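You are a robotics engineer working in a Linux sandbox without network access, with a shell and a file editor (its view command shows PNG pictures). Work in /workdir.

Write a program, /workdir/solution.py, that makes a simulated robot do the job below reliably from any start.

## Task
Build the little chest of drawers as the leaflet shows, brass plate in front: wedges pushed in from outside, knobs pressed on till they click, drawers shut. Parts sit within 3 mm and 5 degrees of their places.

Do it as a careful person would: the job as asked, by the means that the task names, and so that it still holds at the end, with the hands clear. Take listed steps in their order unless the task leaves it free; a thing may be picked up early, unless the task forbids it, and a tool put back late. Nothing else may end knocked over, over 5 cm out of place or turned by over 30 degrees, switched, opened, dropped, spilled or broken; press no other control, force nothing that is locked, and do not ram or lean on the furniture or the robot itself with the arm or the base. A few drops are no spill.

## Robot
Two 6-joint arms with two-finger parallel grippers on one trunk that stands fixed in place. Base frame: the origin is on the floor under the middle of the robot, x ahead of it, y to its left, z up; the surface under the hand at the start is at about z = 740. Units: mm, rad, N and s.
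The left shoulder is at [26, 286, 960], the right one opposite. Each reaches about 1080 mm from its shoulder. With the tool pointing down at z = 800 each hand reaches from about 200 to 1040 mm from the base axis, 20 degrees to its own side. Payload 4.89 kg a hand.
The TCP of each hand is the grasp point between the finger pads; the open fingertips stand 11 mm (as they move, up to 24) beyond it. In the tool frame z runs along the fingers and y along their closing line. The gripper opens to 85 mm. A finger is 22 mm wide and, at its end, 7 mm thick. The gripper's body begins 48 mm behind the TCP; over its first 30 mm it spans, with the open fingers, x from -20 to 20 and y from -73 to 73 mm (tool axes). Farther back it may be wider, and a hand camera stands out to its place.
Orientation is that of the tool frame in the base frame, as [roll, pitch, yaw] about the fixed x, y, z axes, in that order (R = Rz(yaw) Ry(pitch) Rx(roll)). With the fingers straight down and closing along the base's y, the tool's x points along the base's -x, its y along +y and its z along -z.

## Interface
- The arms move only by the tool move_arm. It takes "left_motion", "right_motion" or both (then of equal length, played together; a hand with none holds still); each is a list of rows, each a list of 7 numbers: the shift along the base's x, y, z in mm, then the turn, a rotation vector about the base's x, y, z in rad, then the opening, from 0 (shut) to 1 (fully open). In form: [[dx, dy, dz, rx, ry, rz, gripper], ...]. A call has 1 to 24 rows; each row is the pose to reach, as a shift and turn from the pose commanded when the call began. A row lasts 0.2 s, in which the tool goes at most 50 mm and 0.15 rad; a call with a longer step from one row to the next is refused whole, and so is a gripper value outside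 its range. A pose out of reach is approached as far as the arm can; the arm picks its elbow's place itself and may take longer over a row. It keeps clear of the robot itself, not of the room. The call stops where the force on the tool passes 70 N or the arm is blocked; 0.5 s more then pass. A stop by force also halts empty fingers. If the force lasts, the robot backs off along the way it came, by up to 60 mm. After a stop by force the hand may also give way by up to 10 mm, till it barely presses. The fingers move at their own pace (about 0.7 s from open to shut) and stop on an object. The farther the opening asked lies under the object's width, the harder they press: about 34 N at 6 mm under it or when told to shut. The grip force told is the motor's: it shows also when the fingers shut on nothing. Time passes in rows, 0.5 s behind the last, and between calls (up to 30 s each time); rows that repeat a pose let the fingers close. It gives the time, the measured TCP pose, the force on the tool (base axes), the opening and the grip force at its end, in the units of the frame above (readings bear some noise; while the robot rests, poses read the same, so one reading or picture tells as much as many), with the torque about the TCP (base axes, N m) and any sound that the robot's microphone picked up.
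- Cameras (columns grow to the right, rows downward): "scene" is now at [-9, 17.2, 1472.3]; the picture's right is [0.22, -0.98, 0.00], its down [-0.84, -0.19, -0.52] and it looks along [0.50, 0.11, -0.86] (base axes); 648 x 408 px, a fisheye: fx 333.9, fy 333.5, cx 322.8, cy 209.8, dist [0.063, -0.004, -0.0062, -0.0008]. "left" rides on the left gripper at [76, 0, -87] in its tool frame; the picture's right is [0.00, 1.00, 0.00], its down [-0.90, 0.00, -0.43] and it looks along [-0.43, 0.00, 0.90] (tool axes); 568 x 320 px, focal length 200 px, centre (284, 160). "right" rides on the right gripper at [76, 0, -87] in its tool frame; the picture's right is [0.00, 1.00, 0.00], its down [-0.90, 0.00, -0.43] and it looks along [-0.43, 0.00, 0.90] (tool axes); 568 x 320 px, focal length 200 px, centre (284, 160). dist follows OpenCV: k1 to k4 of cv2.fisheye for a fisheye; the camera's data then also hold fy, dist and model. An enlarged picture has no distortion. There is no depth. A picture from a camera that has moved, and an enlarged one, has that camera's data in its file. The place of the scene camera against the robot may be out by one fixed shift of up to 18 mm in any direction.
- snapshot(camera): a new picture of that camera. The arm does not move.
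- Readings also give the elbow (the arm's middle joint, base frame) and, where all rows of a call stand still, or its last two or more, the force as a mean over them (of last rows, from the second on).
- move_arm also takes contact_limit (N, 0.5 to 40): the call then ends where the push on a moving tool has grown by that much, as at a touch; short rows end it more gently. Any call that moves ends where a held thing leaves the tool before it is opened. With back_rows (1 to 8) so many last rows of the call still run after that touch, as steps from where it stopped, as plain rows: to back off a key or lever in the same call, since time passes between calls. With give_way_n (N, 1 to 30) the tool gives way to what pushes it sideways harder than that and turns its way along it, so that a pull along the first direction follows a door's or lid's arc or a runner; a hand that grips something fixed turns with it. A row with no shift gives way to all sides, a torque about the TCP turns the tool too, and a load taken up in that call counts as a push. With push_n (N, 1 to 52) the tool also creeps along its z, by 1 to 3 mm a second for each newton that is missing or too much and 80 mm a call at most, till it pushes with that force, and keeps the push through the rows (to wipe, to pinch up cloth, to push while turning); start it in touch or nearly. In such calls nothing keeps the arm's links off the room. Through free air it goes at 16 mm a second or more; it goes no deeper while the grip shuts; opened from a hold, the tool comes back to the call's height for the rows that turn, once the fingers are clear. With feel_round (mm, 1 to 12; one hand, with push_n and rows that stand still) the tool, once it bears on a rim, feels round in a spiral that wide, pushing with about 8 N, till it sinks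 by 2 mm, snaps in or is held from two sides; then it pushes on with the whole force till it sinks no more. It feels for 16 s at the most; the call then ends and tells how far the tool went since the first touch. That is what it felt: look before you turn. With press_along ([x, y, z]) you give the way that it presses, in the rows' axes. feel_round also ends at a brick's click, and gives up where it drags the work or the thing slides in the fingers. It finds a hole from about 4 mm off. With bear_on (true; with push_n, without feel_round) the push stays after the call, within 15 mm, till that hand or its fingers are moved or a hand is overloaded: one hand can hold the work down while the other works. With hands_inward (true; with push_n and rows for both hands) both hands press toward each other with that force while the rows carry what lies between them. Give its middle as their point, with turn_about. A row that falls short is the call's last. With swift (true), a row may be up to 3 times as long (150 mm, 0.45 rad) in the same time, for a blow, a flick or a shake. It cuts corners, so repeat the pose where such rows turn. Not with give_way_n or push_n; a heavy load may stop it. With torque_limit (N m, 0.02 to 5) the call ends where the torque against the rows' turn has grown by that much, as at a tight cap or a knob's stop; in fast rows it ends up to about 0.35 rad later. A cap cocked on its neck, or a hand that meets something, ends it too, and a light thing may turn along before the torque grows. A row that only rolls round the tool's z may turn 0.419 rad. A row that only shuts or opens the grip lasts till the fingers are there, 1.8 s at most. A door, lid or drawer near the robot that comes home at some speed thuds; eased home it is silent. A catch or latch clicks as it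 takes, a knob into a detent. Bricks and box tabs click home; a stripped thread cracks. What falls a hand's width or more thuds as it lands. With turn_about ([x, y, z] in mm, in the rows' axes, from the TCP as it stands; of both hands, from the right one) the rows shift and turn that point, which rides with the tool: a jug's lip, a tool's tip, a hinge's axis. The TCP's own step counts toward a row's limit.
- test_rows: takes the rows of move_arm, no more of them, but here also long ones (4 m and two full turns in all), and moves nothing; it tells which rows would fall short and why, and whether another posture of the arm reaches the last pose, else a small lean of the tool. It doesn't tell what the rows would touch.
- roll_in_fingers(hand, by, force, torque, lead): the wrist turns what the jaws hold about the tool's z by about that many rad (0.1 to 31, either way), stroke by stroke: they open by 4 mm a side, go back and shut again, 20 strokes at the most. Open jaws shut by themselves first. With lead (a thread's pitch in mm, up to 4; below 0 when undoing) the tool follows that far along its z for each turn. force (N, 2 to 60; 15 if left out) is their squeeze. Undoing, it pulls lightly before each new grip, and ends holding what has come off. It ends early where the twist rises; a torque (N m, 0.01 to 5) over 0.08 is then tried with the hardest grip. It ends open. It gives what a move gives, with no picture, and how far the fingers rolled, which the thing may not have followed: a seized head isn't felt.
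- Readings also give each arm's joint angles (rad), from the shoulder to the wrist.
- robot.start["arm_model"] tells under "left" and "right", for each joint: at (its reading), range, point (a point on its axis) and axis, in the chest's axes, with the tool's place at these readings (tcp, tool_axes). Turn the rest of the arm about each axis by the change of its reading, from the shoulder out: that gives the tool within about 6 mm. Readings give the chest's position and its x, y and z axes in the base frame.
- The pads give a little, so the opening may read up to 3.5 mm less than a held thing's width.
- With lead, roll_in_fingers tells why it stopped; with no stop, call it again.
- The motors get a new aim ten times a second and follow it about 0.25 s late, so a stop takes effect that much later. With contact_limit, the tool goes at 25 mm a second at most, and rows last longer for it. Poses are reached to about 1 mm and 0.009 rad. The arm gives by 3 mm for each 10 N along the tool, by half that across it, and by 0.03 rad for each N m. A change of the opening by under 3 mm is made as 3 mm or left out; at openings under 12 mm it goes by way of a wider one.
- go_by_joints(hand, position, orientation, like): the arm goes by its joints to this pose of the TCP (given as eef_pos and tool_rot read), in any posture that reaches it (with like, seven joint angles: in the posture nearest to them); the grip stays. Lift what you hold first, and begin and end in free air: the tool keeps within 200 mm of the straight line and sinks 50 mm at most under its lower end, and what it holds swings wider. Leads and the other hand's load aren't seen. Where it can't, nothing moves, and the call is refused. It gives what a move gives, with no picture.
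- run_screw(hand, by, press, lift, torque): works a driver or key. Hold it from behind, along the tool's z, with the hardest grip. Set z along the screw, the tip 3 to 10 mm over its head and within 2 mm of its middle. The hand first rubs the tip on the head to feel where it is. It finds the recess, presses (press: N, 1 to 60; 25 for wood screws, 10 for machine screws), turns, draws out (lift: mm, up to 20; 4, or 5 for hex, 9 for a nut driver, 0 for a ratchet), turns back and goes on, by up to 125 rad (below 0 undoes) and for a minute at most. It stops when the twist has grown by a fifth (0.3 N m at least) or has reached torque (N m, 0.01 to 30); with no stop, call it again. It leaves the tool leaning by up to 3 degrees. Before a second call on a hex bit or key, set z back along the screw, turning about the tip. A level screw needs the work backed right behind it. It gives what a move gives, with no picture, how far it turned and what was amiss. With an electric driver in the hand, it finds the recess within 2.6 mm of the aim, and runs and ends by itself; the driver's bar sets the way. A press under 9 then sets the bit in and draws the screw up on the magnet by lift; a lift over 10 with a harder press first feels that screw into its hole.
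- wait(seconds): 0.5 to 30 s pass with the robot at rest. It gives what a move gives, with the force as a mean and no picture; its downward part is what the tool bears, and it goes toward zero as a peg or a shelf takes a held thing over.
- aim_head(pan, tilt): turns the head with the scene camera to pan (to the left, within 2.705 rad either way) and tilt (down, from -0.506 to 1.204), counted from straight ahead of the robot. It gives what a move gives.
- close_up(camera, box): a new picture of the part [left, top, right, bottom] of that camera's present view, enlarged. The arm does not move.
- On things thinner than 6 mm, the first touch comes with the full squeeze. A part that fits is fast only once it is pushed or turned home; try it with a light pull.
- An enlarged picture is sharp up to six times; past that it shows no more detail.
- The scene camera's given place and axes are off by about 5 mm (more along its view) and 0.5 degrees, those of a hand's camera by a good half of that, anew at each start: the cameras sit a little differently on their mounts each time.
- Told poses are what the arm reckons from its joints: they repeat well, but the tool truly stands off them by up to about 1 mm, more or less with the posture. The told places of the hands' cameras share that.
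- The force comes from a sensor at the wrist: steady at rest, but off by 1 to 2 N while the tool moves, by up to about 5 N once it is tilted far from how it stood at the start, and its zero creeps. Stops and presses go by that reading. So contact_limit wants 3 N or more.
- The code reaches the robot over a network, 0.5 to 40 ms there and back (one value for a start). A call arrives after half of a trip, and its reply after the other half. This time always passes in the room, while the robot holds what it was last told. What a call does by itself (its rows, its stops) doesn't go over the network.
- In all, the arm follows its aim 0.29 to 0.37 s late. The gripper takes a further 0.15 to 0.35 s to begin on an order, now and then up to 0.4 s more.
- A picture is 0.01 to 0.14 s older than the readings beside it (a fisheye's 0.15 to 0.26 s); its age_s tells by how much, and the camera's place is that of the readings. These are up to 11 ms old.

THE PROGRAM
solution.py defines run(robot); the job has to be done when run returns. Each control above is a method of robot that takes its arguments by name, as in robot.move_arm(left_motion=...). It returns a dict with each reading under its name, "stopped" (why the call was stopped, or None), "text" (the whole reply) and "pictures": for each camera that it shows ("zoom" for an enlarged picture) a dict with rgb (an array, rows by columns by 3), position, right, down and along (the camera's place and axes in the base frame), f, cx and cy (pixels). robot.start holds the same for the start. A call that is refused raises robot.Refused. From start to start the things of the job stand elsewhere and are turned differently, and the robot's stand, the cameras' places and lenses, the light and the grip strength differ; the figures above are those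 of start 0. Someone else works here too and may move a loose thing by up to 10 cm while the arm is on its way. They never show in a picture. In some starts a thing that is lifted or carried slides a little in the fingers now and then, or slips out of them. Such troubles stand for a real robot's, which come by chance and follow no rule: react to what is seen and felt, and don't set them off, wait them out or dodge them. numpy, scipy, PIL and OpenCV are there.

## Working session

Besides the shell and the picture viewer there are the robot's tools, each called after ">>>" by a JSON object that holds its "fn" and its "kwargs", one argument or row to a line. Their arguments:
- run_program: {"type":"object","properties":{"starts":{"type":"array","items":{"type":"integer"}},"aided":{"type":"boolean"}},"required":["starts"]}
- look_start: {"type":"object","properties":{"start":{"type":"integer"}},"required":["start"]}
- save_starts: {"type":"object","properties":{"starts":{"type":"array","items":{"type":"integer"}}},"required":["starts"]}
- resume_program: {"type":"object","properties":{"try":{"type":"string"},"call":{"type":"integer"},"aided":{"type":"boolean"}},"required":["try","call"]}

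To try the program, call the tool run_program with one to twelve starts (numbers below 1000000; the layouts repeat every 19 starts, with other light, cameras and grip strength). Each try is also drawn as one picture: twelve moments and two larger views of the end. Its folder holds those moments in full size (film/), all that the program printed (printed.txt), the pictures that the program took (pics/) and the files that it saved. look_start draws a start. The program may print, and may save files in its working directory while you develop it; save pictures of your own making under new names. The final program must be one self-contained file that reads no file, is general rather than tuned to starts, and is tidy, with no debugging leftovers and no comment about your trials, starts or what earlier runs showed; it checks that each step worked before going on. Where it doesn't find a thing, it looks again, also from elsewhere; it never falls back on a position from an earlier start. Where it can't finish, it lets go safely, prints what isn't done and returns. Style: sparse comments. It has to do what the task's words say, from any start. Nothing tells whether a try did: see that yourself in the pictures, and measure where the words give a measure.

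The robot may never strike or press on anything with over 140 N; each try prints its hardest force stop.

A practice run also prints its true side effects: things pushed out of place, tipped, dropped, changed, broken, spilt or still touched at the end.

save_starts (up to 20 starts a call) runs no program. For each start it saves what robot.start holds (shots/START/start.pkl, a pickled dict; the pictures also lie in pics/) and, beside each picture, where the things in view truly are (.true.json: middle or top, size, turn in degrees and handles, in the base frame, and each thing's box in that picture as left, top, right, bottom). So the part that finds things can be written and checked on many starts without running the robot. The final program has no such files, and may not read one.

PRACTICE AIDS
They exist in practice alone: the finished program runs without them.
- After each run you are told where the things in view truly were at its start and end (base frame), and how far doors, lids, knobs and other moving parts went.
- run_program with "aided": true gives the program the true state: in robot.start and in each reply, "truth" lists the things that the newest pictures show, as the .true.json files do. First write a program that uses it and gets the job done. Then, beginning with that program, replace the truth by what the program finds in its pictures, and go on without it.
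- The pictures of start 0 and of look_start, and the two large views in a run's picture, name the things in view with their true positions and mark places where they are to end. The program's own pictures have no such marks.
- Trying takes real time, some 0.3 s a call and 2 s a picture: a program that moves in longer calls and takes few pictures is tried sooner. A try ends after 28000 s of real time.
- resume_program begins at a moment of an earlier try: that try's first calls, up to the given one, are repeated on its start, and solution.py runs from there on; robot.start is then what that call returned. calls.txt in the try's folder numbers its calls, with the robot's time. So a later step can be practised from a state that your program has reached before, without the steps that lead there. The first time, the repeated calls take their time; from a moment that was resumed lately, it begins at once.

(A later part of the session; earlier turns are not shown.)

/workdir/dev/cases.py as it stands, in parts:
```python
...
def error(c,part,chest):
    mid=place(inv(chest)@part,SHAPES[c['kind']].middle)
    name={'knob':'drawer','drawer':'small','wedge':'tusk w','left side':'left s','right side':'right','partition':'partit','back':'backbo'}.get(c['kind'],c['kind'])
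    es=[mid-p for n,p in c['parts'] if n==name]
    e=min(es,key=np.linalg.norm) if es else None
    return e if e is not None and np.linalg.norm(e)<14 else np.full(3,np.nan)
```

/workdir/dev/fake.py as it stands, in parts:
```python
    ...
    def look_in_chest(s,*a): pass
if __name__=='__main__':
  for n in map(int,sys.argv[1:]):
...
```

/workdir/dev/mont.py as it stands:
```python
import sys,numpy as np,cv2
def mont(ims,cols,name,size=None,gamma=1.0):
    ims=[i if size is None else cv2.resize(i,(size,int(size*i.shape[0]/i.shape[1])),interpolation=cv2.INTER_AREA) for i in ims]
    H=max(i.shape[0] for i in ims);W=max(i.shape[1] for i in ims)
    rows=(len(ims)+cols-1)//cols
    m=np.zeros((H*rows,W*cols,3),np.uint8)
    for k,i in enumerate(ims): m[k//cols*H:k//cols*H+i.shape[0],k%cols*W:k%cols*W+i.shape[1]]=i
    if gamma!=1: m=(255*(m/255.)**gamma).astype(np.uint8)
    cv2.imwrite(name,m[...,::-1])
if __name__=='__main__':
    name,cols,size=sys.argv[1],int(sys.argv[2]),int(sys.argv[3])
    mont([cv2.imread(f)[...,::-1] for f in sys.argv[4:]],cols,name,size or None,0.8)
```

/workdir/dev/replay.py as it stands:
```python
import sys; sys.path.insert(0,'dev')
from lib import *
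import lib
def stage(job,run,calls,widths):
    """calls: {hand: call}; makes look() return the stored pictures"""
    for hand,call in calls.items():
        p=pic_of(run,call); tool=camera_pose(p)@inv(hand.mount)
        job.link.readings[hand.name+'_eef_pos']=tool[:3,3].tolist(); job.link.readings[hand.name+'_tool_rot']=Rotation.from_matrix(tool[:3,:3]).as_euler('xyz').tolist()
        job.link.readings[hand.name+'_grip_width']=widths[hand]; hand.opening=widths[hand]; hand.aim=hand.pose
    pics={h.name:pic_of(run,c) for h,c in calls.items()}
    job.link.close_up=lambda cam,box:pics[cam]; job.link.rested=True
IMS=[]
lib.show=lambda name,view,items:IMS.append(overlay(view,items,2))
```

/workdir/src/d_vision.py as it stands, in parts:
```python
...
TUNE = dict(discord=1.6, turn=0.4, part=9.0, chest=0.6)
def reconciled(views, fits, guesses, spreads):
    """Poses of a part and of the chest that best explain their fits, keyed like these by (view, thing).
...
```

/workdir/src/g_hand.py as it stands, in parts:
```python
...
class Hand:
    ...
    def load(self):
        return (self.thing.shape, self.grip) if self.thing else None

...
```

```bash
cd /workdir; cat src/j_job.py
```

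```text
# ---------------------------------------------------------------- the job

class Job(Crew):
    def __init__(self, robot):
        super().__init__(robot)
        self.steps, self.sited, self.courier, self.misses = list(PLACES), False, None, 0

    def site_plinth(self):
        """Stands the plinth where both hands can work at its front."""
        site, in_the_way = best_site(self.scene, self.hands)
        note('site at', site[:3, 3], heading_of(site[:3, 0]))
        for thing in in_the_way:
            self.carry(thing, shift(*(self.free_spots(thing, site)[0] - thing.middle)[:2]) @ thing.pose)
        self.carry(self.chest, site)
        self.sited = self.chest

    def offset(self, thing, slot):
        """Shift and turn of the thing from the slot, in the chest's axes."""
        return step_between(slot, inv(self.chest.pose) @ thing.pose)

    def shortfall(self, thing, slot, way):
        """How far the thing has yet to go along the way; endless if it is not in line with the slot."""
        offset = self.offset(thing, slot)
        in_line = np.linalg.norm(np.cross(offset[:3], way)) < 3 and np.linalg.norm(offset[3:]) < rad(5)
        return -offset[:3] @ way if in_line and offset[:3] @ way < 3 else np.inf

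    def fetch(self, kind, slot, way):
        """Takes up a part so that it can go into the slot; returns the hand."""
        fitting, direction = FITTINGS[kind], self.chest.pose[:3, :3] @ way
        goals = [shift(*-direction * fitting.short) @ self.chest.pose @ slot @ alike for alike in ALIKE[kind]]

        def judge(things):
            return grasp_plan(self.scene, self.hands, things, goals, direction, fitting.lean, fitting.run - fitting.short)

        if not self.scene.all(kind):
            raise Failed(f'no {kind} is to be seen')
        # A knob that lies is the hardest to hold, so it goes first, to the lower drawers, where the fingers have most room.
        lying = [thing for thing in self.scene.all(kind) if kind == 'knob' and thing.pose[2, 2] < 0.9 and slot[2, 3] < SHELF_LEVEL]
        plan = lying and self.eased_plan(lying, judge) or self.eased_plan(self.scene.all(kind), judge)
        if plan is None:
            raise Failed(f'there is no way to take the {kind}')
        change = ALIKE[kind][plan.goal]
        self.take(plan._replace(grip=change @ plan.grip, alike=plan.alike @ inv(change)))
        return plan.hand

    def insert(self, hand, slot, way):
        """Leads the held part into the chest as far as the fingers can, and lets it go."""
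        thing, helper, fitting, level = hand.thing, self.other(hand), FITTINGS[hand.thing.kind], not way[2]

        def tool(short):
            return self.chest.pose @ shift(*(Z * fitting.play - way * short)) @ slot @ inv(hand.grip)

        away = fitting.run + (18 if level else 25)
        self.make_way(hand)
        self.travel(hand, tool(away))
        for attempt in range(4):
            passing = [tool(away), tool(fitting.short), backed(tool(fitting.short), HOVER)]
            for rank in range(0, 6, 2):
                self.watch(helper, passing, thing, rank + 3 * (attempt // 2) + self.streak)
                if self.examine(hand, slot):
                    break
            room, direction = self.room(hand), self.chest.pose[:3, :3] @ way
            short = next((short for short in np.linspace(fitting.short, fitting.short * 1.3, 4)
                          if room.body_gap(hand.hold.body, tool(short), 1) > 0), None)
            if short is None:
                self.courier = None
                raise Failed(f'the {thing.kind} has shifted too far in the fingers')
            held = level and (attempt > 0 or thing.kind == 'knob') and self.steady(helper, passing)
            tries = np.roll(nudges(self.chest.pose, way), min(1 - self.misses, 0), axis=0)[:1 + 4 * min(self.misses, 2) * (held or not level)]
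            hand.way_out, clicks = tool(away), self.link.clicks
            inside = max(fitting.inside, short) if level else fitting.inside
            entered = hand.feel_in(tool(fitting.run + 3), tool(inside), fitting.force, tries)
            note('  entered', attempt, entered, short, step_between(tool(inside), hand.pose)[:3] @ self.chest.pose[:3, :3], hand.reading('ft_force'))
            if entered and thing.kind == 'knob':
                hand.press(direction, FIRM, 12)
            if entered and (inside < 0 or self.link.clicks > clicks):
                self.let_go(hand)
                return helper.withdraw()
            helper.withdraw()
            if entered:
                if held:
                    self.watch(helper, passing, thing)
                self.examine(hand, slot, [shift(*direction * (fitting.run - inside))] * level)
                out = (place(self.chest.pose @ slot, thing.shape.corners) - place(thing.pose, thing.shape.corners)) @ direction
                note('  seen', self.offset(thing, slot) * [1, 1, 1, 57, 57, 57], out.min(), out.max(), inside)
                if (out.mean() if level else out.max()) < inside + 4:
                    rest = max(out.mean() - short, 0) if level else out.max() + 1.5
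                    hand.glide(shift(*direction * rest) @ hand.aim, pace=4, contact_limit=fitting.force)
                    return self.let_go(hand)
            hand.withdraw()
            self.misses += 1
        raise Failed(f'the {thing.kind} does not go in')

    def push_home(self, hand, thing, slot, way, force):
        """Pushes a part the rest of its way with the shut fingertips; returns the hand that did it."""
        face = place(slot, FACES[thing.kind]) + 14 * Z * (thing.kind == 'drawer' and slot[2, 3] < 1)
        out, direction = self.shortfall(thing, slot, way), self.chest.pose[:3, :3] @ way

        def tool(short, tilt, spin):
            return self.chest.pose @ shift(*face - short * way) @ pointing(heading_of(way), tilt) @ shift(11, 0, -fingertip(0)) @ turn(Z, spin)

        first = self.hands[int(way[0] < 0)] if way[0] else hand
        for pusher, alone in ((first, first is not hand), (first, True), (self.other(first), True)):
            if alone:
                self.make_way(pusher)
            room, helper = self.room(pusher, thing), self.other(pusher)
            for stance in itertools.product((10, 3, 18) if thing.kind == 'wedge' else (42, 35, 50, 28), (0, 180)):
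                start, end = tool(out + 12, *stance), tool(-0.8, *stance)
                if not (room.clears(start, gripper(0, 0)) and room.clears(tool(3, *stance), gripper(0, 0))):
                    continue
                self.travel(pusher, start, 0)
                pusher.way_out = backed(shift(*-6 * direction) @ end, HOVER)
                if force and self.steady(helper, [start, end, pusher.way_out]):
                    pusher.glide(pusher.corrected(tool(3, *stance)), pace=4, contact_limit=8)
                    pusher.press(direction, force, 12)
                else:
                    pusher.glide(pusher.corrected(end), pace=4, contact_limit=8)
                note('  pushed', stance, step_between(end, pusher.pose)[:3] @ self.chest.pose[:3, :3], pusher.reading('ft_force'))
                pusher.way_out, thing.pose = backed(shift(*-6 * direction) @ pusher.aim, HOVER), self.chest.pose @ slot
                pusher.withdraw()
                helper.withdraw()
                return pusher
        raise Failed(f'there is no room to push the {thing.kind}')

    def seat(self, hand, thing, slot, way, clicks):
        """Checks that a part is home; one that goes in sideways is pushed till it is."""
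        kind = thing.kind
        for pushes in range(4):
            if pushes or kind == 'knob':
                self.watch(self.other(hand), [], thing)
            self.measure(hand, thing, slot, 1.5 + 5 * np.abs(way), (2, 2, 2), shift(*(thing.pose - self.chest.pose)[:3, 3]) @ self.chest.pose)
            out = self.shortfall(thing, slot, way)
            note('  sits', self.offset(thing, slot) * [1, 1, 1, 57, 57, 57])
            pressed = pushes > 0 or kind not in ('wedge', 'knob') or self.link.clicks > clicks
            if pressed and out < (2.2 if pushes < 2 and not way[2] else 3):
                return
            if way[2] or out > FITTINGS[kind].run or pushes == 3:
                break
            firm = kind in ('wedge', 'knob') or pushes > 0 and out > 4
            hand = self.push_home(hand, thing, slot, way, firm * (FIRM + 6 * (pushes + (kind == 'knob'))))
        raise Failed(f'the {kind} does not sit in its place')

    def lodged(self, kind, slot, way):
        """The part that is known to be in the slot, or on its way into it."""
        deep = 3 if way[2] else FITTINGS[kind].run - 2
        return next((thing for thing in self.scene.all(kind) if self.shortfall(thing, slot, way) < deep), None)

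    def visit_slot(self, kind, slot, way):
        point = place(self.chest.pose @ slot, SHAPES[kind].middle)
        if way[2]:
            return self.visit(point, 25, 250, heading_of(self.chest.pose[:3, 1]) + (0, 40, -40)[self.streak % 3])
        direction = self.chest.pose[:3, :3] @ way
        return self.visit(point - 0.5 * FITTINGS[kind].run * direction, 35, 230, heading_of(direction) + (0, 25, -25)[self.streak % 3])

    def look_in_chest(self, kind, slot, way):
        """Looks for a missing part all along its way in."""
        hand, chest, scene = self.visit_slot(kind, slot, way), self.chest, self.scene
        if hand is None:
            raise Failed(f'no hand can look for the {kind} in the chest')
        view, found = hand.look(swollen(chest, 40)), []
        fit = Fit([view], chest.shape, chest.pose, leeway((14, 14, 2), (0.3, 0.3, 4)), scene.besides(chest))
        if scene.sureness(view, chest, fit) < 0.4:
            raise Failed('the chest is not to be seen')
        chest.pose = fit.pose
        for short in range(0, FITTINGS[kind].run + 1, 10):
            thing = Thing(kind, chest.pose @ shift(*-short * way) @ slot)
            fit = Fit([view], thing.shape, thing.pose, leeway(2 + 5 * np.abs(way), (3, 3, 3), chest.pose), scene.besides())
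            found.append((scene.sureness(view, thing, fit) * (fit.count > 25), fit.pose))
        sureness, pose = max(found, key=lambda one: one[0])
        note('  in chest', kind, np.array([one[0] for one in found]))
        if sureness > 0.5:
            scene.things.append(Thing(kind, pose))
        show('in chest', view, scene.besides())

    def mount(self, kind, slot, way):
        thing, clicks = self.lodged(kind, slot, way), self.link.clicks
        if thing and not self.courier:
            hand = self.visit_slot(kind, slot, way)
            if hand is None:
                raise Failed(f'no hand can get a view of the {kind}')
            self.watch(self.other(hand), [], thing)
        else:
            hand = self.courier = self.courier or self.fetch(kind, slot, way)
            thing = hand.thing
            self.insert(hand, slot, way)
            self.courier = None
        try:
            self.seat(hand, thing, slot, way, clicks)
        except TROUBLES:
            self.forget(thing)
            raise
        self.scene.build_in(thing, slot)

    def back_out(self, hand):
        if hand.thing:
            self.link.call('wait', seconds=1.0)
        if hand.thing and not hand.holds():
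            self.scene.wanted[hand.thing.kind] += 1
            hand.thing, self.lost_at = None, place(hand.pose @ hand.grip, hand.thing.shape.middle)
        if self.courier is hand and not hand.thing:
            self.courier = None
        hand.withdraw()

    def put_back(self, hand):
        if hand.thing:
            hand.mishaps[hand.thing.kind] += 1
            self.set_down(hand, hand.source)

    def take_stock(self):
        """Finds out where everything is, at the start and after a setback."""
        for hand in self.hands:
            self.back_out(hand)
        found = self.overview()
        if self.scene.all('plinth'):
            for hand in self.hands:
                if hand.lens is None:
                    self.calibrate(hand)
        if self.sited:
            for thing in found:
                if thing.kind != 'leaflet' and not thing.sure:
                    self.confirm(thing)
            if self.scene.all('plinth') and self.scene.missing(self.steps[0][0]) > 0:
                self.look_in_chest(*self.steps[0])
        self.hunt()
        if self.streak % 3 == 0:
            self.courier = None
        for hand in self.hands:
            if hand is not self.courier:
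                self.put_back(hand)
        for hand in self.hands:
            if hand.lens is None:
                self.calibrate(hand)
        if len(self.steps) == len(PLACES) and self.sited is not self.chest and not self.courier and not self.lodged(*self.steps[0]):
            self.site_plinth()

    def finish(self):
        """Leaves the hands empty and clear of everything."""
        for action, hand in itertools.product((self.back_out, self.put_back, self.lay_down, self.park), self.hands):
            with contextlib.suppress(*TROUBLES):
                action(hand)

    def lay_down(self, hand):
        if hand.thing:
            hand.glide(raised(hand.aim, TABLE - place(hand.pose @ hand.grip, hand.thing.shape.corners)[:, 2].min()), pace=5, contact_limit=6)
            self.let_go(hand)

    def build(self):
        setbacks = 0
        while self.steps and self.streak < 8 and setbacks < 25:
            try:
                if self.streak or not self.sited:
                    self.take_stock()
                checkpoint(self)
                self.mount(*self.steps[0])
                self.steps, self.streak, self.misses = self.steps[1:], 0, 0
            except TROUBLES as trouble:
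                print('Setback:', trouble)
                trace(self, trouble)
                self.streak, setbacks = self.streak + 1, setbacks + 1
        self.finish()
        print('Not done: ' + ', '.join(kind for kind, _, _ in self.steps) if self.steps else 'The chest is built.')


def run(robot):
    Job(robot).build()
```

```bash
cd /workdir; cat dev/cases.py dev/t31.py dev/t30.py; cat dev/lib.py | head -80
```

```text
import sys; sys.path.insert(0,'dev')
from replay import *
import re
def arr(s): return np.array(s.split(),float)
def cases(pattern):
    for run in sorted(glob.glob('runs/'+pattern)):
        files=[f for f in sorted(glob.glob(run+'/seen/*_0.pkl')) if 'lost' not in f]
        true=None; k=0; state=None; hand=None; released=False; nth=0
        for line in open(run+'/log.txt'):
            m=re.match(r'== call (\d+)',line)
            if m: state=int(m[1]); hand=None; moved_=0; nth=0
            m=re.match(r'take (.*) (left|right) ',line)
            if m: hand=m[2]; moved_=moved_+1 if state else 0; src=arr(re.search(r'\[(.*)\]',line)[1])
            m=re.match(r' +TRUE \[(.*?)\] (\S+)(.*)',line)
            if m: true=shift(*eval(m[1]))@turn(Z,float(m[2]))@shift(z=9); parts=[(n.strip(),np.array(eval(p))) for n,p in re.findall(r'([a-z ]+)(\[.*?\])',m[3])]
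            if line.startswith('  pushed') or line.startswith('  sits'): hand=None
            if line.startswith('  measure'):
                f=files[k]; k+=1; kind=os.path.basename(f)[5:-6].replace('_',' '); call=int(os.path.basename(f)[:4]); nth+=1
                if hand and os.path.exists(f[:-5]+'1.pkl'):
                    steps=[arr(s) for s in re.findall(r'\[(.*?)\]',line)]
                    _,(part,chest)=pickle.load(open(f,'rb'))
                    yield dict(run=run[5:],state=state,hand=hand,kind=kind,call=call,nth=nth,src=src,true=true,parts=parts,part=part,chest=chest,
                               part0=moved(part,-steps[0]/[1,1,1,57,57,57]),chest0=shift(*-steps[1])@chest)
def staged(c):
    job=load_job(f"runs/{c['run']}/state{c['state']}.pkl")
    hand=job.hands[c['hand']=='right']; helper=job.other(hand)
    th=min(job.scene.all(c['kind']),key=lambda t:np.linalg.norm(t.pose[:3,3]-c['src'])); job.scene.remove(th)
    w={'knob':14.8,'wedge':14,'shelf':58.3,'drawer':50.9,'back':6,'cover':16}.get(c['kind'],12)
    stage(job,c['run'],{hand:c['call']-1,helper:c['call']},{hand:w,helper:helper.width})
    hand.thing=th; hand.grip=inv(hand.pose)@c['part0']; job.chest.pose=c['chest0']
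    return job,hand,th
def error(c,part,chest):
    mid=place(inv(chest)@part,SHAPES[c['kind']].middle)
    name={'knob':'drawer','drawer':'small','wedge':'tusk w','left side':'left s','right side':'right','partition':'partit','back':'backbo'}.get(c['kind'],c['kind'])
    es=[mid-p for n,p in c['parts'] if n==name]
    e=min(es,key=np.linalg.norm) if es else None
    return e if e is not None and np.linalg.norm(e)<14 else np.full(3,np.nan)
from cases import *
lib.NOTES=False; lib.show=lambda *a:None
cs=pickle.load(open('data/cases020.pkl','rb')); part=int(sys.argv[1])
cs=[c for c in cs if c['kind']!='drawer'][part::2]
real=lib.reconciled; out=[]
class V:
    def __init__(s,p): s.p=p
    def pixel_size(s,_): return s.p
for c in cs:
    job,hand,th=staged(c); rec=[]
    def spy(views,fits,guesses,spreads):
        rec.append(({k:v.pixel_size(guesses[0][:3,3]) for k,v in views.items()},{k:(f.pose,f.information) for k,f in fits.items()},guesses,spreads)); return real(views,fits,guesses,spreads)
    lib.reconciled=spy
    try: seen=job.examine(hand,job.steps[0][1])
    except Failed as e: print(c['run'],c['call'],e); continue
    out.append((c,rec[-1],seen,th.pose,job.chest.pose))
pickle.dump(out,open(f'data/rec{part}.pkl','wb'))
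from cases import *
cs=[c for c in cases('020_*') if c['nth']==1 or c['kind']=='knob' and np.linalg.norm((inv(c['chest'])@c['part'])[1,3]+46)>15]
pickle.dump(cs,open('data/cases020.pkl','wb'))
by=collections.defaultdict(list)
for c in cs: by[c['kind']].append(error(c,c['part'],c['chest']))
for k,e in by.items():
    e=np.array(e); print(k,len(e),np.isfinite(e[:,0]).sum(),'mean',np.nanmean(e,0),'sd',np.nanstd(e,0),'max',np.nanmax(np.abs(e),0))
import glob,os
_here=os.path.dirname(os.path.abspath(__file__))
for _f in sorted(glob.glob(_here+'/../src/*.py')): exec(compile(open(_f).read(),_f,'exec'))
LOG='/dev/stdout'
import pickle,sys,time
from mont import mont
def overlay(view,items,scale=2,gamma=.75,others=()):
    im=cv2.resize((255*(view.rgb/255.)**gamma).astype(np.uint8),None,fx=scale,fy=scale,interpolation=cv2.INTER_CUBIC)
    for k,(shape,pose) in enumerate(items):
        px,_,_=visible_edges(view,shape,pose,[o for j,o in enumerate(items) if j!=k]+list(others))
        col=[(0,255,255),(255,255,0),(255,0,255),(0,255,0),(60,60,255)][k%5]
        for u,v in px: cv2.circle(im,(int((u*scale-.5)*16),int((v*scale-.5)*16)),12,col,-1,cv2.LINE_AA,4)
    return im
np.set_printoptions(precision=2,suppress=True,linewidth=160)
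import json
from PIL import Image
def load_pic(path):
    d=json.load(open(path+'.json')); d['rgb']=np.array(Image.open(path+'.png').convert('RGB'))
    return d
def pic_of(run,call):
    ups=[int(l.split()[0]) for l in open(f'/workdir/runs/{run}/calls.txt') if l.split()[-1]=='close_up']
    files=sorted(glob.glob(f'/workdir/runs/{run}/pics/*_zoom.png'),key=lambda f:int(os.path.basename(f).split('_')[0]))
    return load_pic(files[ups.index(call)][:-4])
```

```bash
cd /workdir; cat > dev/t32.py <<'E'
from cases import *
recs=pickle.load(open('data/rec0.pkl','rb'))+pickle.load(open('data/rec1.pkl','rb'))
class V:
    def __init__(s,p): s.p=p
    def pixel_size(s,_): return s.p
class F:
    def __init__(s,p,i): s.pose,s.information=p,i
def table(fn):
    by=collections.defaultdict(list)
    for r in recs: 
        c=r[0]; k=c['kind'] if c['kind'] not in('left side','right side','partition') else 'side'
        by[k].append(error(c,*fn(r)))
    return {k:np.array(e) for k,e in by.items()}
def rep(t):
    for k,e in t.items(): print('  ',k,len(e),np.isfinite(e[:,0]).sum(),'mean',np.nanmean(e,0),'sd',np.nanstd(e,0),'max',np.nanmax(np.abs(e),0))
def redo(r):
    px,fits,guesses,spreads=r[1]
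    p=lib.reconciled({k:V(v) for k,v in px.items()},{k:F(*v) for k,v in fits.items()},guesses,spreads)
    return p[0,0],p[0,1]
if __name__=='__main__':
    print('old'); rep(table(lambda r:(r[0]['part'],r[0]['chest'])))
    print('new'); rep(table(lambda r:(r[3],r[4])))
    print('seen',sum(r[2] for r in recs),len(recs))
    base=dict(lib.TUNE)
    for key,vals in dict(discord=(0.5,1,1.6,3),turn=(0.1,0.2,0.4,0.8),part=(1,3,9,30),chest=(0.1,0.3,0.6,2,6)).items():
        for v in vals:
            lib.TUNE.update(base); lib.TUNE[key]=v
            t=table(redo)
            print(key,v,*[f"{k}:{np.nanstd(e,0).round(2)}" for k,e in t.items()])
E
timeout 500 python3 dev/t32.py
```

```text
old
   side 36 36 mean [-0.05 -0.25  0.01] sd [0.4  0.48 0.3 ] max [0.88 1.44 0.8 ]
   cover 11 11 mean [-0.07  0.3   0.38] sd [0.46 0.53 0.3 ] max [0.77 1.14 0.83]
   wedge 22 8 mean [0.15 0.4  0.06] sd [0.62 0.76 0.28] max [1.08 1.3  0.44]
   shelf 22 21 mean [ 0.31 -0.37  0.5 ] sd [0.79 0.44 0.38] max [1.58 1.02 1.52]
   knob 56 25 mean [ 0.42 -0.91  0.37] sd [1.61 0.94 0.55] max [7.14 3.4  1.15]
   back 12 12 mean [0.32 0.12 0.06] sd [0.58 0.38 0.64] max [1.53 0.72 1.32]
new
   side 36 36 mean [-0.04 -0.3   0.  ] sd [0.41 0.52 0.31] max [0.87 1.59 0.72]
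   cover 11 11 mean [-0.13  0.35  0.35] sd [0.49 0.52 0.3 ] max [0.85 1.19 0.86]
   wedge 22 8 mean [ 0.11  0.34 -0.02] sd [0.56 0.87 0.27] max [1.06 1.35 0.45]
   shelf 22 21 mean [ 0.29 -0.36  0.45] sd [0.84 0.54 0.46] max [1.88 1.82 2.02]
   knob 56 25 mean [ 0.19 -0.8   0.42] sd [0.96 0.92 0.61] max [2.49 3.48 1.93]
   back 12 12 mean [ 0.35  0.23 -0.08] sd [1.   0.58 0.7 ] max [3.11 1.17 1.54]
seen 152 159
discord 0.5 side:[0.4  0.53 0.35] cover:[0.51 0.46 0.34] wedge:[0.56 0.91 0.25] shelf:[0.81 0.76 0.48] knob:[1.   0.99 0.48] back:[0.73 0.52 0.64]
discord 1 side:[0.4  0.53 0.32] cover:[0.49 0.5  0.31] wedge:[0.56 0.88 0.26] shelf:[0.79 0.71 0.43] knob:[0.99 0.96 0.51] back:[0.93 0.56 0.67]
discord 1.6 side:[0.41 0.52 0.31] cover:[0.49 0.52 0.3 ] wedge:[0.56 0.87 0.27] shelf:[0.79 0.64 0.41] knob:[0.99 0.95 0.53] back:[1.   0.58 0.7 ]
discord 3 side:[0.41 0.52 0.31] cover:[0.49 0.54 0.3 ] wedge:[0.56 0.84 0.28] shelf:[0.79 0.55 0.4 ] knob:[0.99 0.94 0.54] back:[1.03 0.59 0.72]
turn 0.1 side:[0.42 0.52 0.33] cover:[0.52 0.53 0.31] wedge:[0.57 0.9  0.3 ] shelf:[0.82 0.64 0.43] knob:[0.98 0.96 0.54] back:[0.95 0.55 0.7 ]
turn 0.2 side:[0.41 0.52 0.32] cover:[0.5  0.52 0.31] wedge:[0.57 0.89 0.29] shelf:[0.81 0.64 0.42] knob:[0.98 0.96 0.53] back:[0.97 0.56 0.7 ]
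turn 0.4 side:[0.41 0.52 0.31] cover:[0.49 0.52 0.3 ] wedge:[0.56 0.87 0.27] shelf:[0.79 0.64 0.41] knob:[0.99 0.95 0.53] back:[1.   0.58 0.7 ]
turn 0.8 side:[0.41 0.53 0.31] cover:[0.48 0.52 0.3 ] wedge:[0.54 0.85 0.25] shelf:[0.77 0.64 0.41] knob:[0.99 0.93 0.52] back:[1.01 0.58 0.7 ]
part 1 side:[0.39 0.5  0.32] cover:[0.5  0.5  0.33] wedge:[0.58 0.91 0.29] shelf:[0.81 0.63 0.43] knob:[1.   0.95 0.56] back:[0.84 0.5  0.7 ]
part 3 side:[0.4  0.51 0.31] cover:[0.49 0.51 0.32] wedge:[0.57 0.89 0.27] shelf:[0.8  0.64 0.42] knob:[1.   0.96 0.54] back:[0.9  0.53 0.7 ]
part 9 side:[0.41 0.52 0.31] cover:[0.49 0.52 0.3 ] wedge:[0.56 0.87 0.27] shelf:[0.79 0.64 0.41] knob:[0.99 0.95 0.53] back:[1.   0.58 0.7 ]
part 30 side:[0.41 0.54 0.31] cover:[0.49 0.53 0.3 ] wedge:[0.54 0.84 0.27] shelf:[0.78 0.65 0.41] knob:[0.98 0.92 0.52] back:[1.08 0.63 0.7 ]
chest 0.1 side:[0.42 0.54 0.29] cover:[0.53 0.54 0.36] wedge:[0.57 0.91 0.29] shelf:[0.81 0.74 0.41] knob:[0.97 0.91 0.54] back:[1.03 0.62 0.69]
chest 0.3 side:[0.41 0.53 0.3 ] cover:[0.51 0.53 0.32] wedge:[0.56 0.88 0.27] shelf:[0.8  0.68 0.41] knob:[0.99 0.93 0.52] back:[1.01 0.59 0.68]
chest 0.6 side:[0.41 0.52 0.31] cover:[0.49 0.52 0.3 ] wedge:[0.56 0.87 0.27] shelf:[0.79 0.64 0.41] knob:[0.99 0.95 0.53] back:[1.   0.58 0.7 ]
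chest 2 side:[0.4  0.52 0.32] cover:[0.46 0.52 0.29] wedge:[0.57 0.84 0.26] shelf:[0.78 0.58 0.42] knob:[1.   0.96 0.57] back:[0.96 0.56 0.75]
chest 6 side:[0.4  0.5  0.32] cover:[0.45 0.53 0.29] wedge:[0.58 0.83 0.25] shelf:[0.77 0.55 0.42] knob:[1.   0.97 0.63] back:[0.92 0.55 0.78]
```

```bash
cd /workdir; cat > dev/t33.py <<'E'
from t32 import *
lib.TUNE.update(discord=1.5,turn=.4,part=4,chest=1.5)
for r in recs:
    c=r[0]
    if c['kind'] in('knob','back'):
        e=error(c,*redo(r)); o=error(c,c['part'],c['chest'])
        if np.isfinite(e[0]): print(c['run'],c['call'],c['kind'],c['nth'],r[2],'new',e,'old',o,list(r[1][1]))
E
timeout 500 python3 dev/t33.py
```

```text
020_start58 593 knob 1 True new [-2.47 -2.8   0.98] old [-2.33 -2.9   0.93] [(0, 1), (1, 1), (0, 0), (1, 0)]
020_start59 145 back 1 True new [-0.23  0.42 -1.01] old [ 0.16  0.06 -0.75] [(0, 1), (1, 1), (0, 0), (1, 0)]
020_start59 534 knob 1 True new [ 0.98 -0.01  0.68] old [ 0.94 -0.09  0.79] [(0, 1), (1, 1), (0, 0), (1, 0)]
020_start60 166 back 1 True new [ 0.13  0.7  -0.69] old [ 0.34 -0.06  0.19] [(0, 1), (1, 1), (0, 0), (1, 0)]
020_start60 616 knob 2 True new [-0.08 -2.05  0.8 ] old [ 0.11 -2.03  0.81] [(0, 1), (1, 1), (0, 0), (1, 0)]
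020_start62 173 back 1 True new [-0.01  0.29 -0.98] old [ 0.12  0.33 -0.84] [(0, 1), (1, 1), (0, 0), (1, 0)]
020_start62 572 knob 1 True new [-0.8   0.57  0.46] old [-0.83  0.38  0.47] [(0, 1), (1, 1), (0, 0), (1, 0)]
020_start63 635 knob 1 True new [-0.45 -0.67  0.53] old [-0.51 -0.66  0.56] [(0, 1), (1, 1), (0, 0), (1, 0)]
020_start64 151 back 1 True new [-0.34 -0.43  0.01] old [-0.38 -0.42  0.02] [(0, 1), (1, 1), (0, 0), (1, 0)]
020_start64 547 knob 1 True new [ 0.99  0.29 -0.02] old [ 0.92  0.21 -0.1 ] [(0, 1), (1, 1), (0, 0), (1, 0)]
020_start67 543 knob 2 True new [-0.66 -0.29 -1.02] old [-0.4  -0.53 -1.01] [(0, 1), (1, 1), (0, 0), (1, 0)]
020_start67 705 knob 1 True new [ 0.46 -0.87  0.9 ] old [ 0.55 -0.93  0.88] [(0, 1), (1, 1), (0, 0), (1, 0)]
020_start68 155 back 1 True new [ 0.04  0.09 -0.06] old [ 0.03  0.09 -0.04] [(0, 1), (1, 1), (0, 0), (1, 0)]
020_start68 561 knob 1 True new [ 2.6  -3.48  1.34] old [ 1.8  -3.4   0.86] [(0, 1), (1, 1), (0, 0), (1, 0)]
020_start68 682 knob 1 True new [-0.22 -0.2   0.17] old [-0.09 -0.27  0.28] [(0, 1), (1, 1), (0, 0), (1, 0)]
020_start69 600 knob 1 False new [-1.   -2.26  0.6 ] old [-0.75 -1.08  0.18] [(0, 1), (0, 0)]
020_start71 148 back 1 True new [ 2.84 -1.07  1.55] old [ 1.53 -0.56  1.04] [(0, 1), (1, 1), (0, 0), (1, 0)]
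020_start75 155 back 1 True new [0.71 0.95 0.92] old [0.87 0.72 1.32] [(0, 1), (1, 1), (0, 0), (1, 0)]
020_start75 564 knob 1 True new [-0.12 -0.18  0.14] old [-0.16 -0.09  0.06] [(0, 1), (1, 1), (0, 0), (1, 0)]
020_start75 666 knob 1 True new [ 1.12 -0.55  0.93] old [ 1.14 -0.53  0.99] [(0, 1), (1, 1), (0, 0), (1, 0)]
020_start58 153 back 1 True new [-0.11 -0.1   0.15] old [ 0.   -0.18  0.29] [(0, 1), (1, 1), (0, 0), (1, 0)]
020_start58 626 knob 1 True new [ 0.41 -0.91  0.9 ] old [ 0.6  -0.82  0.86] [(0, 1), (1, 1), (0, 0), (1, 0)]
020_start59 569 knob 1 True new [ 0.74 -1.04  0.72] old [ 0.59 -1.45  0.85] [(0, 1), (1, 1), (0, 0), (1, 0)]
020_start60 600 knob 1 True new [ 0.73 -1.88  0.11] old [ 0.93 -1.87  0.09] [(0, 1), (1, 1), (0, 0), (1, 0)]
020_start60 650 knob 1 True new [ 0.64 -1.13  0.3 ] old [ 0.79 -1.2   0.28] [(0, 1), (1, 1), (0, 0), (1, 0)]
020_start62 605 knob 1 True new [ 0.49 -0.95  1.03] old [ 0.04 -2.17  1.15] [(0, 1), (1, 1), (0, 0), (1, 0)]
020_start63 165 back 1 True new [-0.22  0.36 -0.49] old [-0.16  0.37 -0.58] [(0, 1), (1, 1), (0, 0), (1, 0)]
020_start63 559 knob 1 True new [ 1.96 -0.19 -0.01] old [ 1.26  0.14 -0.04] [(0, 1), (1, 1), (0, 0), (1, 0)]
020_start64 581 knob 1 True new [-0.52 -0.98  0.67] old [-0.63 -0.79  0.65] [(0, 1), (1, 1), (0, 0), (1, 0)]
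020_start66 152 back 1 True new [-0.52  0.75 -0.45] old [-0.44  0.56 -0.46] [(0, 1), (1, 1), (0, 0), (1, 0)]
020_start66 534 knob 1 True new [0.49 0.07 0.02] old [ 0.4  -0.01  0.08] [(0, 1), (1, 1), (0, 0), (1, 0)]
020_start66 639 knob 1 True new [-0.57 -0.75  0.39] old [-0.43 -0.9   0.32] [(0, 1), (1, 1), (0, 0), (1, 0)]
020_start67 161 back 1 True new [0.83 0.49 0.62] old [0.58 0.57 0.42] [(0, 1), (1, 1), (0, 0), (1, 0)]
020_start67 529 knob 1 True new [ 0.01 -0.23 -0.3 ] old [ 7.14 -1.02  0.51] [(0, 1), (1, 1), (0, 0), (1, 0)]
020_start67 545 knob 3 True new [-0.68 -0.27 -1.02] old [-0.48 -0.59 -1.09] [(0, 1), (1, 1), (0, 0), (1, 0)]
020_start69 182 back 1 True new [1.25 0.12 0.14] old [1.14 0.01 0.09] [(0, 1), (1, 1), (0, 0), (1, 0)]
020_start75 566 knob 2 True new [-0.02 -0.27  0.11] old [-0.08 -0.16  0.01] [(0, 1), (1, 1), (0, 0), (1, 0)]
```

```bash
cd /workdir; for s in 58 59 60 62 63 64 66 67 68 69 75; do echo "#### $s"; awk '/^== .*knob/{f=1} f' runs/020_start$s/log.txt | grep -E '^(==|SETBACK|   feel|  entered|  HEARD|  seen|   press)' | cut -c1-110 | sed 's/clock.*:/:/' | head -42 | awk '{printf "%s | ", $0} /^==/{printf "\n"}' | sed 's/  */ /g' | cut -c1-420; echo; done
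```

```text
#### 58
== call 539 : knob | 
 feel [-0.11 -0.33 -0.25] [ 1. 1.4 -2. ] | entered 0 True 0.0 [ 0.28 -0.21 -0.25] [ 1. 1.4 -2. ] | HEARD 567 heard: snap | press 1.36 | == call 575 : knob | 
 feel [-0.08 -0.66 0.62] [-0.5 1. -2.1] | entered 0 True 0.0 [ 0.6 -0.29 0.62] [-0.5 1. -2.1] | HEARD 602 heard: snap | press 0.31 | == call 609 : knob | 
 feel [-0.15 -0.82 0.21] [ 1. 0.8 -1.6] | entered 0 True 0.0 [ 0.73 -0.4 0.21] [ 1. 0.8 -1.6] | HEARD 635 heard: snap | press -0.31 | == call 642 : knob | 
 feel [-0.81 0.06 0.11] [ 1. 0.9 -1.9] | entered 0 True 0.0 [-0.31 -0.75 0.11] [ 1. 0.9 -1.9] | HEARD 665 heard: snap | press 1.77 | 

#### 59
== call 516 : knob | 
 feel [-0.11 0.54 0.26] [ 2.8 -1.5 -2.2] | entered 0 True 0.0 [-0.55 0.07 0.26] [ 2.8 -1.5 -2.2] | HEARD 542 heard: snap | press -0.64 | == call 550 : knob | 
 feel [ 0.26 -0.41 -0.31] [ 3. -1.6 -1.2] | entered 0 True 0.0 [ 0.47 0.11 -0.31] [ 3. -1.6 -1.2] | HEARD 578 heard: snap | press 0.19 | == call 585 : knob | 
 feel [ 0.37 -0.97 0.22] [ 3. -1.7 -2. ] | entered 0 True 0.0 [1.04 0.04 0.22] [ 3. -1.7 -2. ] | HEARD 610 heard: snap | press 2.12 | == call 618 : knob | 
 feel [-3.72 -0.75 -0.34] [ 1.5 -1.3 -1. ] | entered 0 False 0.0 [-0.48 -3.77 -0.33] [ 1.5 -1.3 -1. ] | feel [ 0.21 -0.28 -0.7 ] [ 3.6 -1.8 -1.3] | entered 1 True 0.0 [ 0.33 0.11 -0.7 ] [ 3.6 -1.8 -1.3] | HEARD 658 heard: snap | press -0.35 | 

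#### 60
== call 547 : knob | 
 feel [-0.14 0.04 -0.01] [ 0.4 -1.1 0.8] | entered 0 True 0.0 [-0.07 -0.13 -0.01] [ 0.4 -1.1 0.8] | HEARD 574 heard: snap | press 2.4 | == call 582 : knob | 
 feel [-5.8 -0.49 -0.2 ] [-1.1 -0.3 1.1] | entered 0 False 0.0 [-0.61 -5.79 -0.19] [-1.1 -0.3 1.1] | feel [-0.41 -0.14 0.17] [-0.3 -0.7 1.6] | entered 1 True 0.0 [ 0.06 -0.43 0.17] [-0.3 -0.7 1.6] | HEARD 626 heard: snap | press 1.33 | == call 634 : knob | 
 feel [0.03 0. 0.06] [ 0.5 -0.7 -0.3] | entered 0 True 0.0 [0. 0.03 0.06] [ 0.5 -0.7 -0.3] | HEARD 659 heard: snap | press 1.77 | == call 666 : knob | 
 feel [ 0.29 -0.39 0.03] [ 0.4 -0.5 0.3] | entered 0 True 0.0 [0.44 0.21 0.03] [ 0.4 -0.5 0.3] | HEARD 689 heard: snap | press 2.09 | 

#### 62
== call 554 : knob | 
 feel [-0.35 -0.94 -0.72] [-0.2 1.4 -0.5] | entered 0 True 0.0 [ 0.78 -0.64 -0.73] [-0.2 1.4 -0.5] | HEARD 581 heard: snap | press -1.04 | == call 588 : knob | 
 feel [-0.08 -0.21 0.11] [-1.3 0.6 -0.8] | entered 0 True 0.0 [ 0.17 -0.14 0.11] [-1.3 0.6 -0.8] | HEARD 614 heard: snap | press 0.5 | == call 621 : knob | 
 feel [ 0.04 -0.57 0.66] [ 0.6 1.6 -1.8] | entered 0 True 0.0 [ 0.55 -0.14 0.66] [ 0.6 1.6 -1.8] | HEARD 646 heard: snap | press 2.37 | == call 653 : knob | 
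 feel [ 0.42 -0.05 0.06] [-0.2 1.6 -1.6] | entered 0 True 0.0 [0.18 0.38 0.05] [-0.2 1.6 -1.6] | HEARD 678 heard: snap | press 1.9 | 

#### 63
== call 541 : knob | 
 feel [-0.61 0.33 0.16] [ 1.8 0.5 -2.3] | entered 0 True 0.0 [-0.53 -0.46 0.16] [ 1.8 0.5 -2.3] | HEARD 568 heard: snap | press -0.0 | == call 575 : knob | 
 feel [-5.53 -2.14 0.02] [-0.2 -0.6 -1. ] | entered 0 False 0.0 [ 0.08 -5.93 0.03] [-0.2 -0.6 -1. ] | feel [0.3 0.2 0.47] [ 1.8 0.2 -2. ] | entered 1 True 0.0 [-0.09 0.36 0.47] [ 1.8 0.2 -2. ] | HEARD 612 heard: snap | press -0.16 | == call 619 : knob | 
 feel [-0.02 -0.11 -0.3 ] [ 1.4 0.5 -1.6] | entered 0 True 0.0 [ 0.1 -0.06 -0.3 ] [ 1.4 0.5 -1.6] | HEARD 644 heard: snap | press -0.55 | == call 651 : knob | 
 feel [-4.58 -1.93 -0.26] [ 0.5 0.6 -1.5] | entered 0 False 0.0 [ 0.24 -4.97 -0.25] [ 0.5 0.6 -1.5] | feel [ 0.2 -0.1 -0.06] [ 1. 0.4 -1.9] | entered 1 True 0.0 [ 0.17 0.15 -0.06] [ 1. 0.4 -1.9] | HEARD 688 heard: snap | press 1.25 | 

#### 64
== call 529 : knob | 
 feel [ 1.01 -0.24 -0.23] [-1.8 0.4 -2. ] | entered 0 True 0.0 [-0.08 1.03 -0.23] [-1.8 0.4 -2. ] | HEARD 556 heard: snap | press 1.86 | == call 563 : knob | 
 feel [ 0.03 0.79 -0.14] [-1.7 0.7 -3.7] | entered 0 True 0.0 [-0.76 -0.21 -0.15] [-1.7 0.7 -3.7] | HEARD 591 heard: snap | press 1.34 | == call 599 : knob | 
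 feel [-0.1 0.57 0.01] [-1.7 1. -3.5] | entered 0 True 0.0 [-0.52 -0.27 0.01] [-1.7 1. -3.5] | HEARD 626 heard: snap | press 10.21 | press 4.55 | press 1.74 | SETBACK at call 635 Failed the knob does not sit in its place | seat:2047 < mount:2094 | == call 648 : knob | 
 press 16.49 | press 6.89 | press 2.99 | press 2.8 | == call 670 : knob | 
 feel [ 0.22 -0.61 0.25] [-1.7 1. -3.1] | entered 0 True 0.0 [0.51 0.4 0.25] [-1.7 1. -3.1] | HEARD 696 heard: snap | press 10.57 | press 4.87 | press 4.52 | press -0.13 | SETBACK at call 706 Failed the knob does not sit in its place | seat:2047 < mount:2094 | == call 719 : knob | 
 press 16.07 | press 6.9 | press 2.85 | press 2.04 | 

#### 66
== call 516 : knob | 
 feel [-0.38 -0.01 -0.35] [-1.2 -1.4 -1.2] | entered 0 True 0.0 [-0.16 -0.35 -0.35] [-1.2 -1.4 -1.2] | HEARD 543 heard: snap | press 2.51 | press -0.03 | == call 552 : knob | 
 feel [0.18 0.3 0.17] [-0.9 -1.8 -1. ] | entered 0 True 0.0 [-0.19 0.28 0.17] [-0.9 -1.8 -1. ] | HEARD 580 heard: snap | press 2.07 | SETBACK at call 587 Failed the knob does not sit in its place | seat:2047 < mount:2094 | == call 602 : knob | 
 press 14.22 | press 5.87 | press 2.34 | == call 623 : knob | 
 feel [ 0.12 -0.02 0.39] [-0.4 -1.3 -0.9] | entered 0 True 0.0 [0.07 0.1 0.39] [-0.4 -1.3 -0.9] | HEARD 648 heard: snap | press 2.9 | press 0.43 | == call 656 : knob | 
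 feel [-4.4 -1.59 -1.37] [-2.8 -2.6 0.3] | entered 0 False 0.0 [-0.39 -4.67 -1.35] [-2.8 -2.6 0.3] | feel [ 0.27 -0.09 -0.58] [-0.7 -2.2 -0.3] | entered 1 True 0.0 [ 0.2 0.2 -0.58] [-0.7 -2.2 -0.3] | HEARD 695 heard: snap | press 2.16 | 

#### 67
== call 512 : knob | 
 feel [-5.58 -0.6 0.07] [-1.6 -1. -0.4] | entered 0 False 0.0 [-0.53 -5.59 0.06] [-1.6 -1. -0.4] | feel [-4.67 -0.86 -0.33] [ 0.8 -0.3 0. ] | feel [-4.68 -1.06 -0.33] [ 1.1 -0.5 0. ] | feel [-3.57 -0.97 -1.03] [-1.2 0. 0.1] | feel [-3.69 -0.58 0.08] [0.7 0.3 0.1] | feel [-3.46 -0.24 -0.33] [0.4 0.2 0.6] | entered 1 True 0.0 [-1.54 -3.43 -0.34] [0.4 0.2 0.6] | press 7.44 | press 3.54 | press -0.18 | seen [-0.83 3.91 -
 feel [-0.1 -0.48 0.13] [ 0. -1.2 2. ] | entered 0 True 0.0 [ 0.45 -0.19 0.13] [ 0. -1.2 2. ] | HEARD 636 heard: snap | press 0.35 | == call 643 : knob | 
 feel [-6.24 -0.65 -0.17] [-1.2 -2. 1.4] | entered 0 False 0.0 [-0.57 -6.24 -0.13] [-1.2 -2. 1.4] | feel [ 0.22 0.06 -0.39] [ 1.1 -1.8 0.7] | entered 1 True 0.0 [-0.02 0.22 -0.39] [ 1.1 -1.8 0.7] | HEARD 684 heard: snap | press 2.25 | == call 691 : knob | 
 feel [ 0.4 -0.54 -0.1 ] [ 0.9 -0.9 -0.1] | entered 0 True 0.0 [ 0.6 0.29 -0.1 ] [ 0.9 -0.9 -0.1] | HEARD 714 heard: snap | press 3.05 | press -0.33 | == call 722 : knob | 
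SETBACK at call 722 Failed there is no way to take the knob | fetch:1947 < mount:2089 | == call 731 : knob | 
SETBACK at call 731 Failed there is no way to take the knob | fetch:1947 < mount:2089 | == call 737 : knob | 
SETBACK at call 737 Failed there is no way to take the knob | fetch:1947 < mount:2089 | == call 743 : knob | 
SETBACK at call 743 Failed there is no way to take the knob | fetch:1947 < mount:2089 | == call 749 : knob | 
SETBACK at call 749 Failed there is no way to take the knob | fetch:1947 < mount:2089 | 

#### 68
== call 545 : knob | 
 feel [-1.38 -0.01 0.3 ] [-2.5 -0.4 -0.6] | entered 0 True 0.0 [ 0.82 -1.12 0.29] [-2.5 -0.4 -0.6] | HEARD 568 heard: snap | press -1.92 | == call 575 : knob | 
 feel [-3.49 2.66 -0.38] [-1.6 1.7 0.5] | entered 0 False 0.0 [-0.26 -4.38 -0.38] [-1.6 1.7 0.5] | feel [-3.9 2.68 0.69] [-0.6 1. 0.4] | feel [-3.5 2.58 0.09] [-1.2 1.2 0.3] | feel [-2.9 2.77 -0.11] [-2.1 1.4 0.7] | feel [-3.29 1.99 -0.5 ] [-1. 1.6 0.4] | feel [-2.81 1.96 -0.01] [-2.8 1.8 0.8] | entered 1 True 0.0 [-1.16 -3.43 -0.01] [-2.8 1.8 0.8] | press 9.15 | press 5.63 | press 3.53 | press 1.22 | seen [-0.55 -0.
 feel [-0.81 0.21 -0.01] [ 0.7 -2.3 -0.8] | entered 0 True 0.0 [ 0.27 -0.79 -0.02] [ 0.7 -2.3 -0.8] | HEARD 691 heard: snap | press 10.98 | press 3.88 | press 1.58 | == call 700 : knob | 
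 feel [-0.45 -0.14 -0.58] [ 1.2 -2.2 -0.6] | entered 0 True 0.0 [ 0.36 -0.3 -0.58] [ 1.2 -2.2 -0.6] | HEARD 728 heard: snap | press 2.61 | press -0.25 | == call 736 : knob | 
SETBACK at call 736 Failed there is no way to take the knob | fetch:1947 < mount:2089 | == call 833 : knob | 
SETBACK at call 833 Failed no knob is to be seen | fetch:1942 < mount:2089 | == call 926 : knob | 
SETBACK at call 926 Failed no knob is to be seen | fetch:1942 < mount:2089 | == call 1020 : knob | 
SETBACK at call 1020 Failed no knob is to be seen | fetch:1942 < mount:2089 | == call 1114 : knob | 

#### 69
== call 550 : knob | 
 feel [-0.93 0.21 0.31] [ 2.4 -2. -1.6] | entered 0 True 0.0 [ 0.54 -0.78 0.31] [ 2.4 -2. -1.6] | HEARD 575 heard: snap | press 0.17 | == call 582 : knob | 
 feel [ 0.06 -0.11 -0.19] [-1.1 0.6 -2.4] | entered 0 True 0.0 [ 0.03 0.12 -0.19] [-1.1 0.6 -2.4] | HEARD 607 heard: snap | press -0.07 | == call 614 : knob | 
SETBACK at call 627 Failed the knob slipped out of the right hand | follow:1199 < travel:1508 < insert:1961 < | == call 646 : knob | 
 feel [-3.68 3.17 -0.41] [-1.2 -0.4 -2. ] | entered 0 False 0.0 [ 0.48 -4.83 -0.41] [-1.2 -0.4 -2. ] | feel [-3.2 2.41 0.23] [-3. -1.5 -1.9] | feel [-1.6 2.52 -0.27] [-4.7 -0.5 -2. ] | entered 1 True 0.0 [-0.57 -2.93 0.83] [-4.7 -0.5 -2. ] | press 4.58 | press 3.76 | press 1.0 | seen [-0.48 4.47 -0.06 -0.45 0.32 0.17] -4.53 -4.41 1.5 | SETBACK at call 711 Failed the knob is not to be seen | measure:1698 < seat:2037 <
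 feel [ 0.1 -0.85 1.27] [ 1.3 -0.3 3.1] | SETBACK at call 745 Failed the knob is not where it was | inspect:1639 < grasp:1733 < take:1756 < bring:1782 < | == call 756 : knob | 
SETBACK at call 761 Failed the knob is not where it was | inspect:1639 < grasp:1733 < take:1756 < fetch:1949 < | == call 772 : knob | 
SETBACK at call 777 Failed the knob is not where it was | inspect:1639 < grasp:1733 < take:1756 < bring:1782 < | == call 788 : knob | 
SETBACK at call 793 Failed the knob is not where it was | inspect:1639 < grasp:1733 < take:1756 < fetch:1949 < | == call 804 : knob | 
SETBACK at call 809 Failed the knob is not where it was | inspect:1639 < grasp:1733 < take:1756 < bring:1782 < | == call 820 : knob | 
SETBACK at call 825 Failed the knob is not where it was | inspect:1639 < grasp:1733 < take:1756 < fetch:1949 < | 

#### 75
== call 531 : knob | 
SETBACK at call 537 Failed the knob is not where it was | inspect:1639 < grasp:1733 < take:1756 < fetch:1949 < | == call 548 : knob | 
 feel [ 0.2 -0.11 -0.3 ] [ 0.4 -0.7 -0.5] | entered 0 True 0.0 [ 0.07 0.21 -0.31] [ 0.4 -0.7 -0.5] | HEARD 575 heard: snap | press -0.12 | == call 583 : knob | 
 feel [-0.18 -0.27 -0.06] [ 0.7 -0.3 -1. ] | entered 0 True 0.0 [ 0.29 -0.13 -0.06] [ 0.7 -0.3 -1. ] | HEARD 606 heard: snap | press 2.18 | == call 613 : knob | 
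 feel [-1.1 0.35 -0.35] [ 0.1 -1.7 -1.6] | entered 0 True 0.0 [-0.15 -1.14 -0.35] [ 0.1 -1.7 -1.6] | HEARD 642 heard: snap | press 2.13 | == call 649 : knob | 
 feel [-0.05 0.42 0.16] [ 1. -0.5 -1.4] | entered 0 True 0.0 [-0.41 -0.12 0.17] [ 1. -0.5 -1.4] | HEARD 675 heard: snap | press 2.03 | 
```

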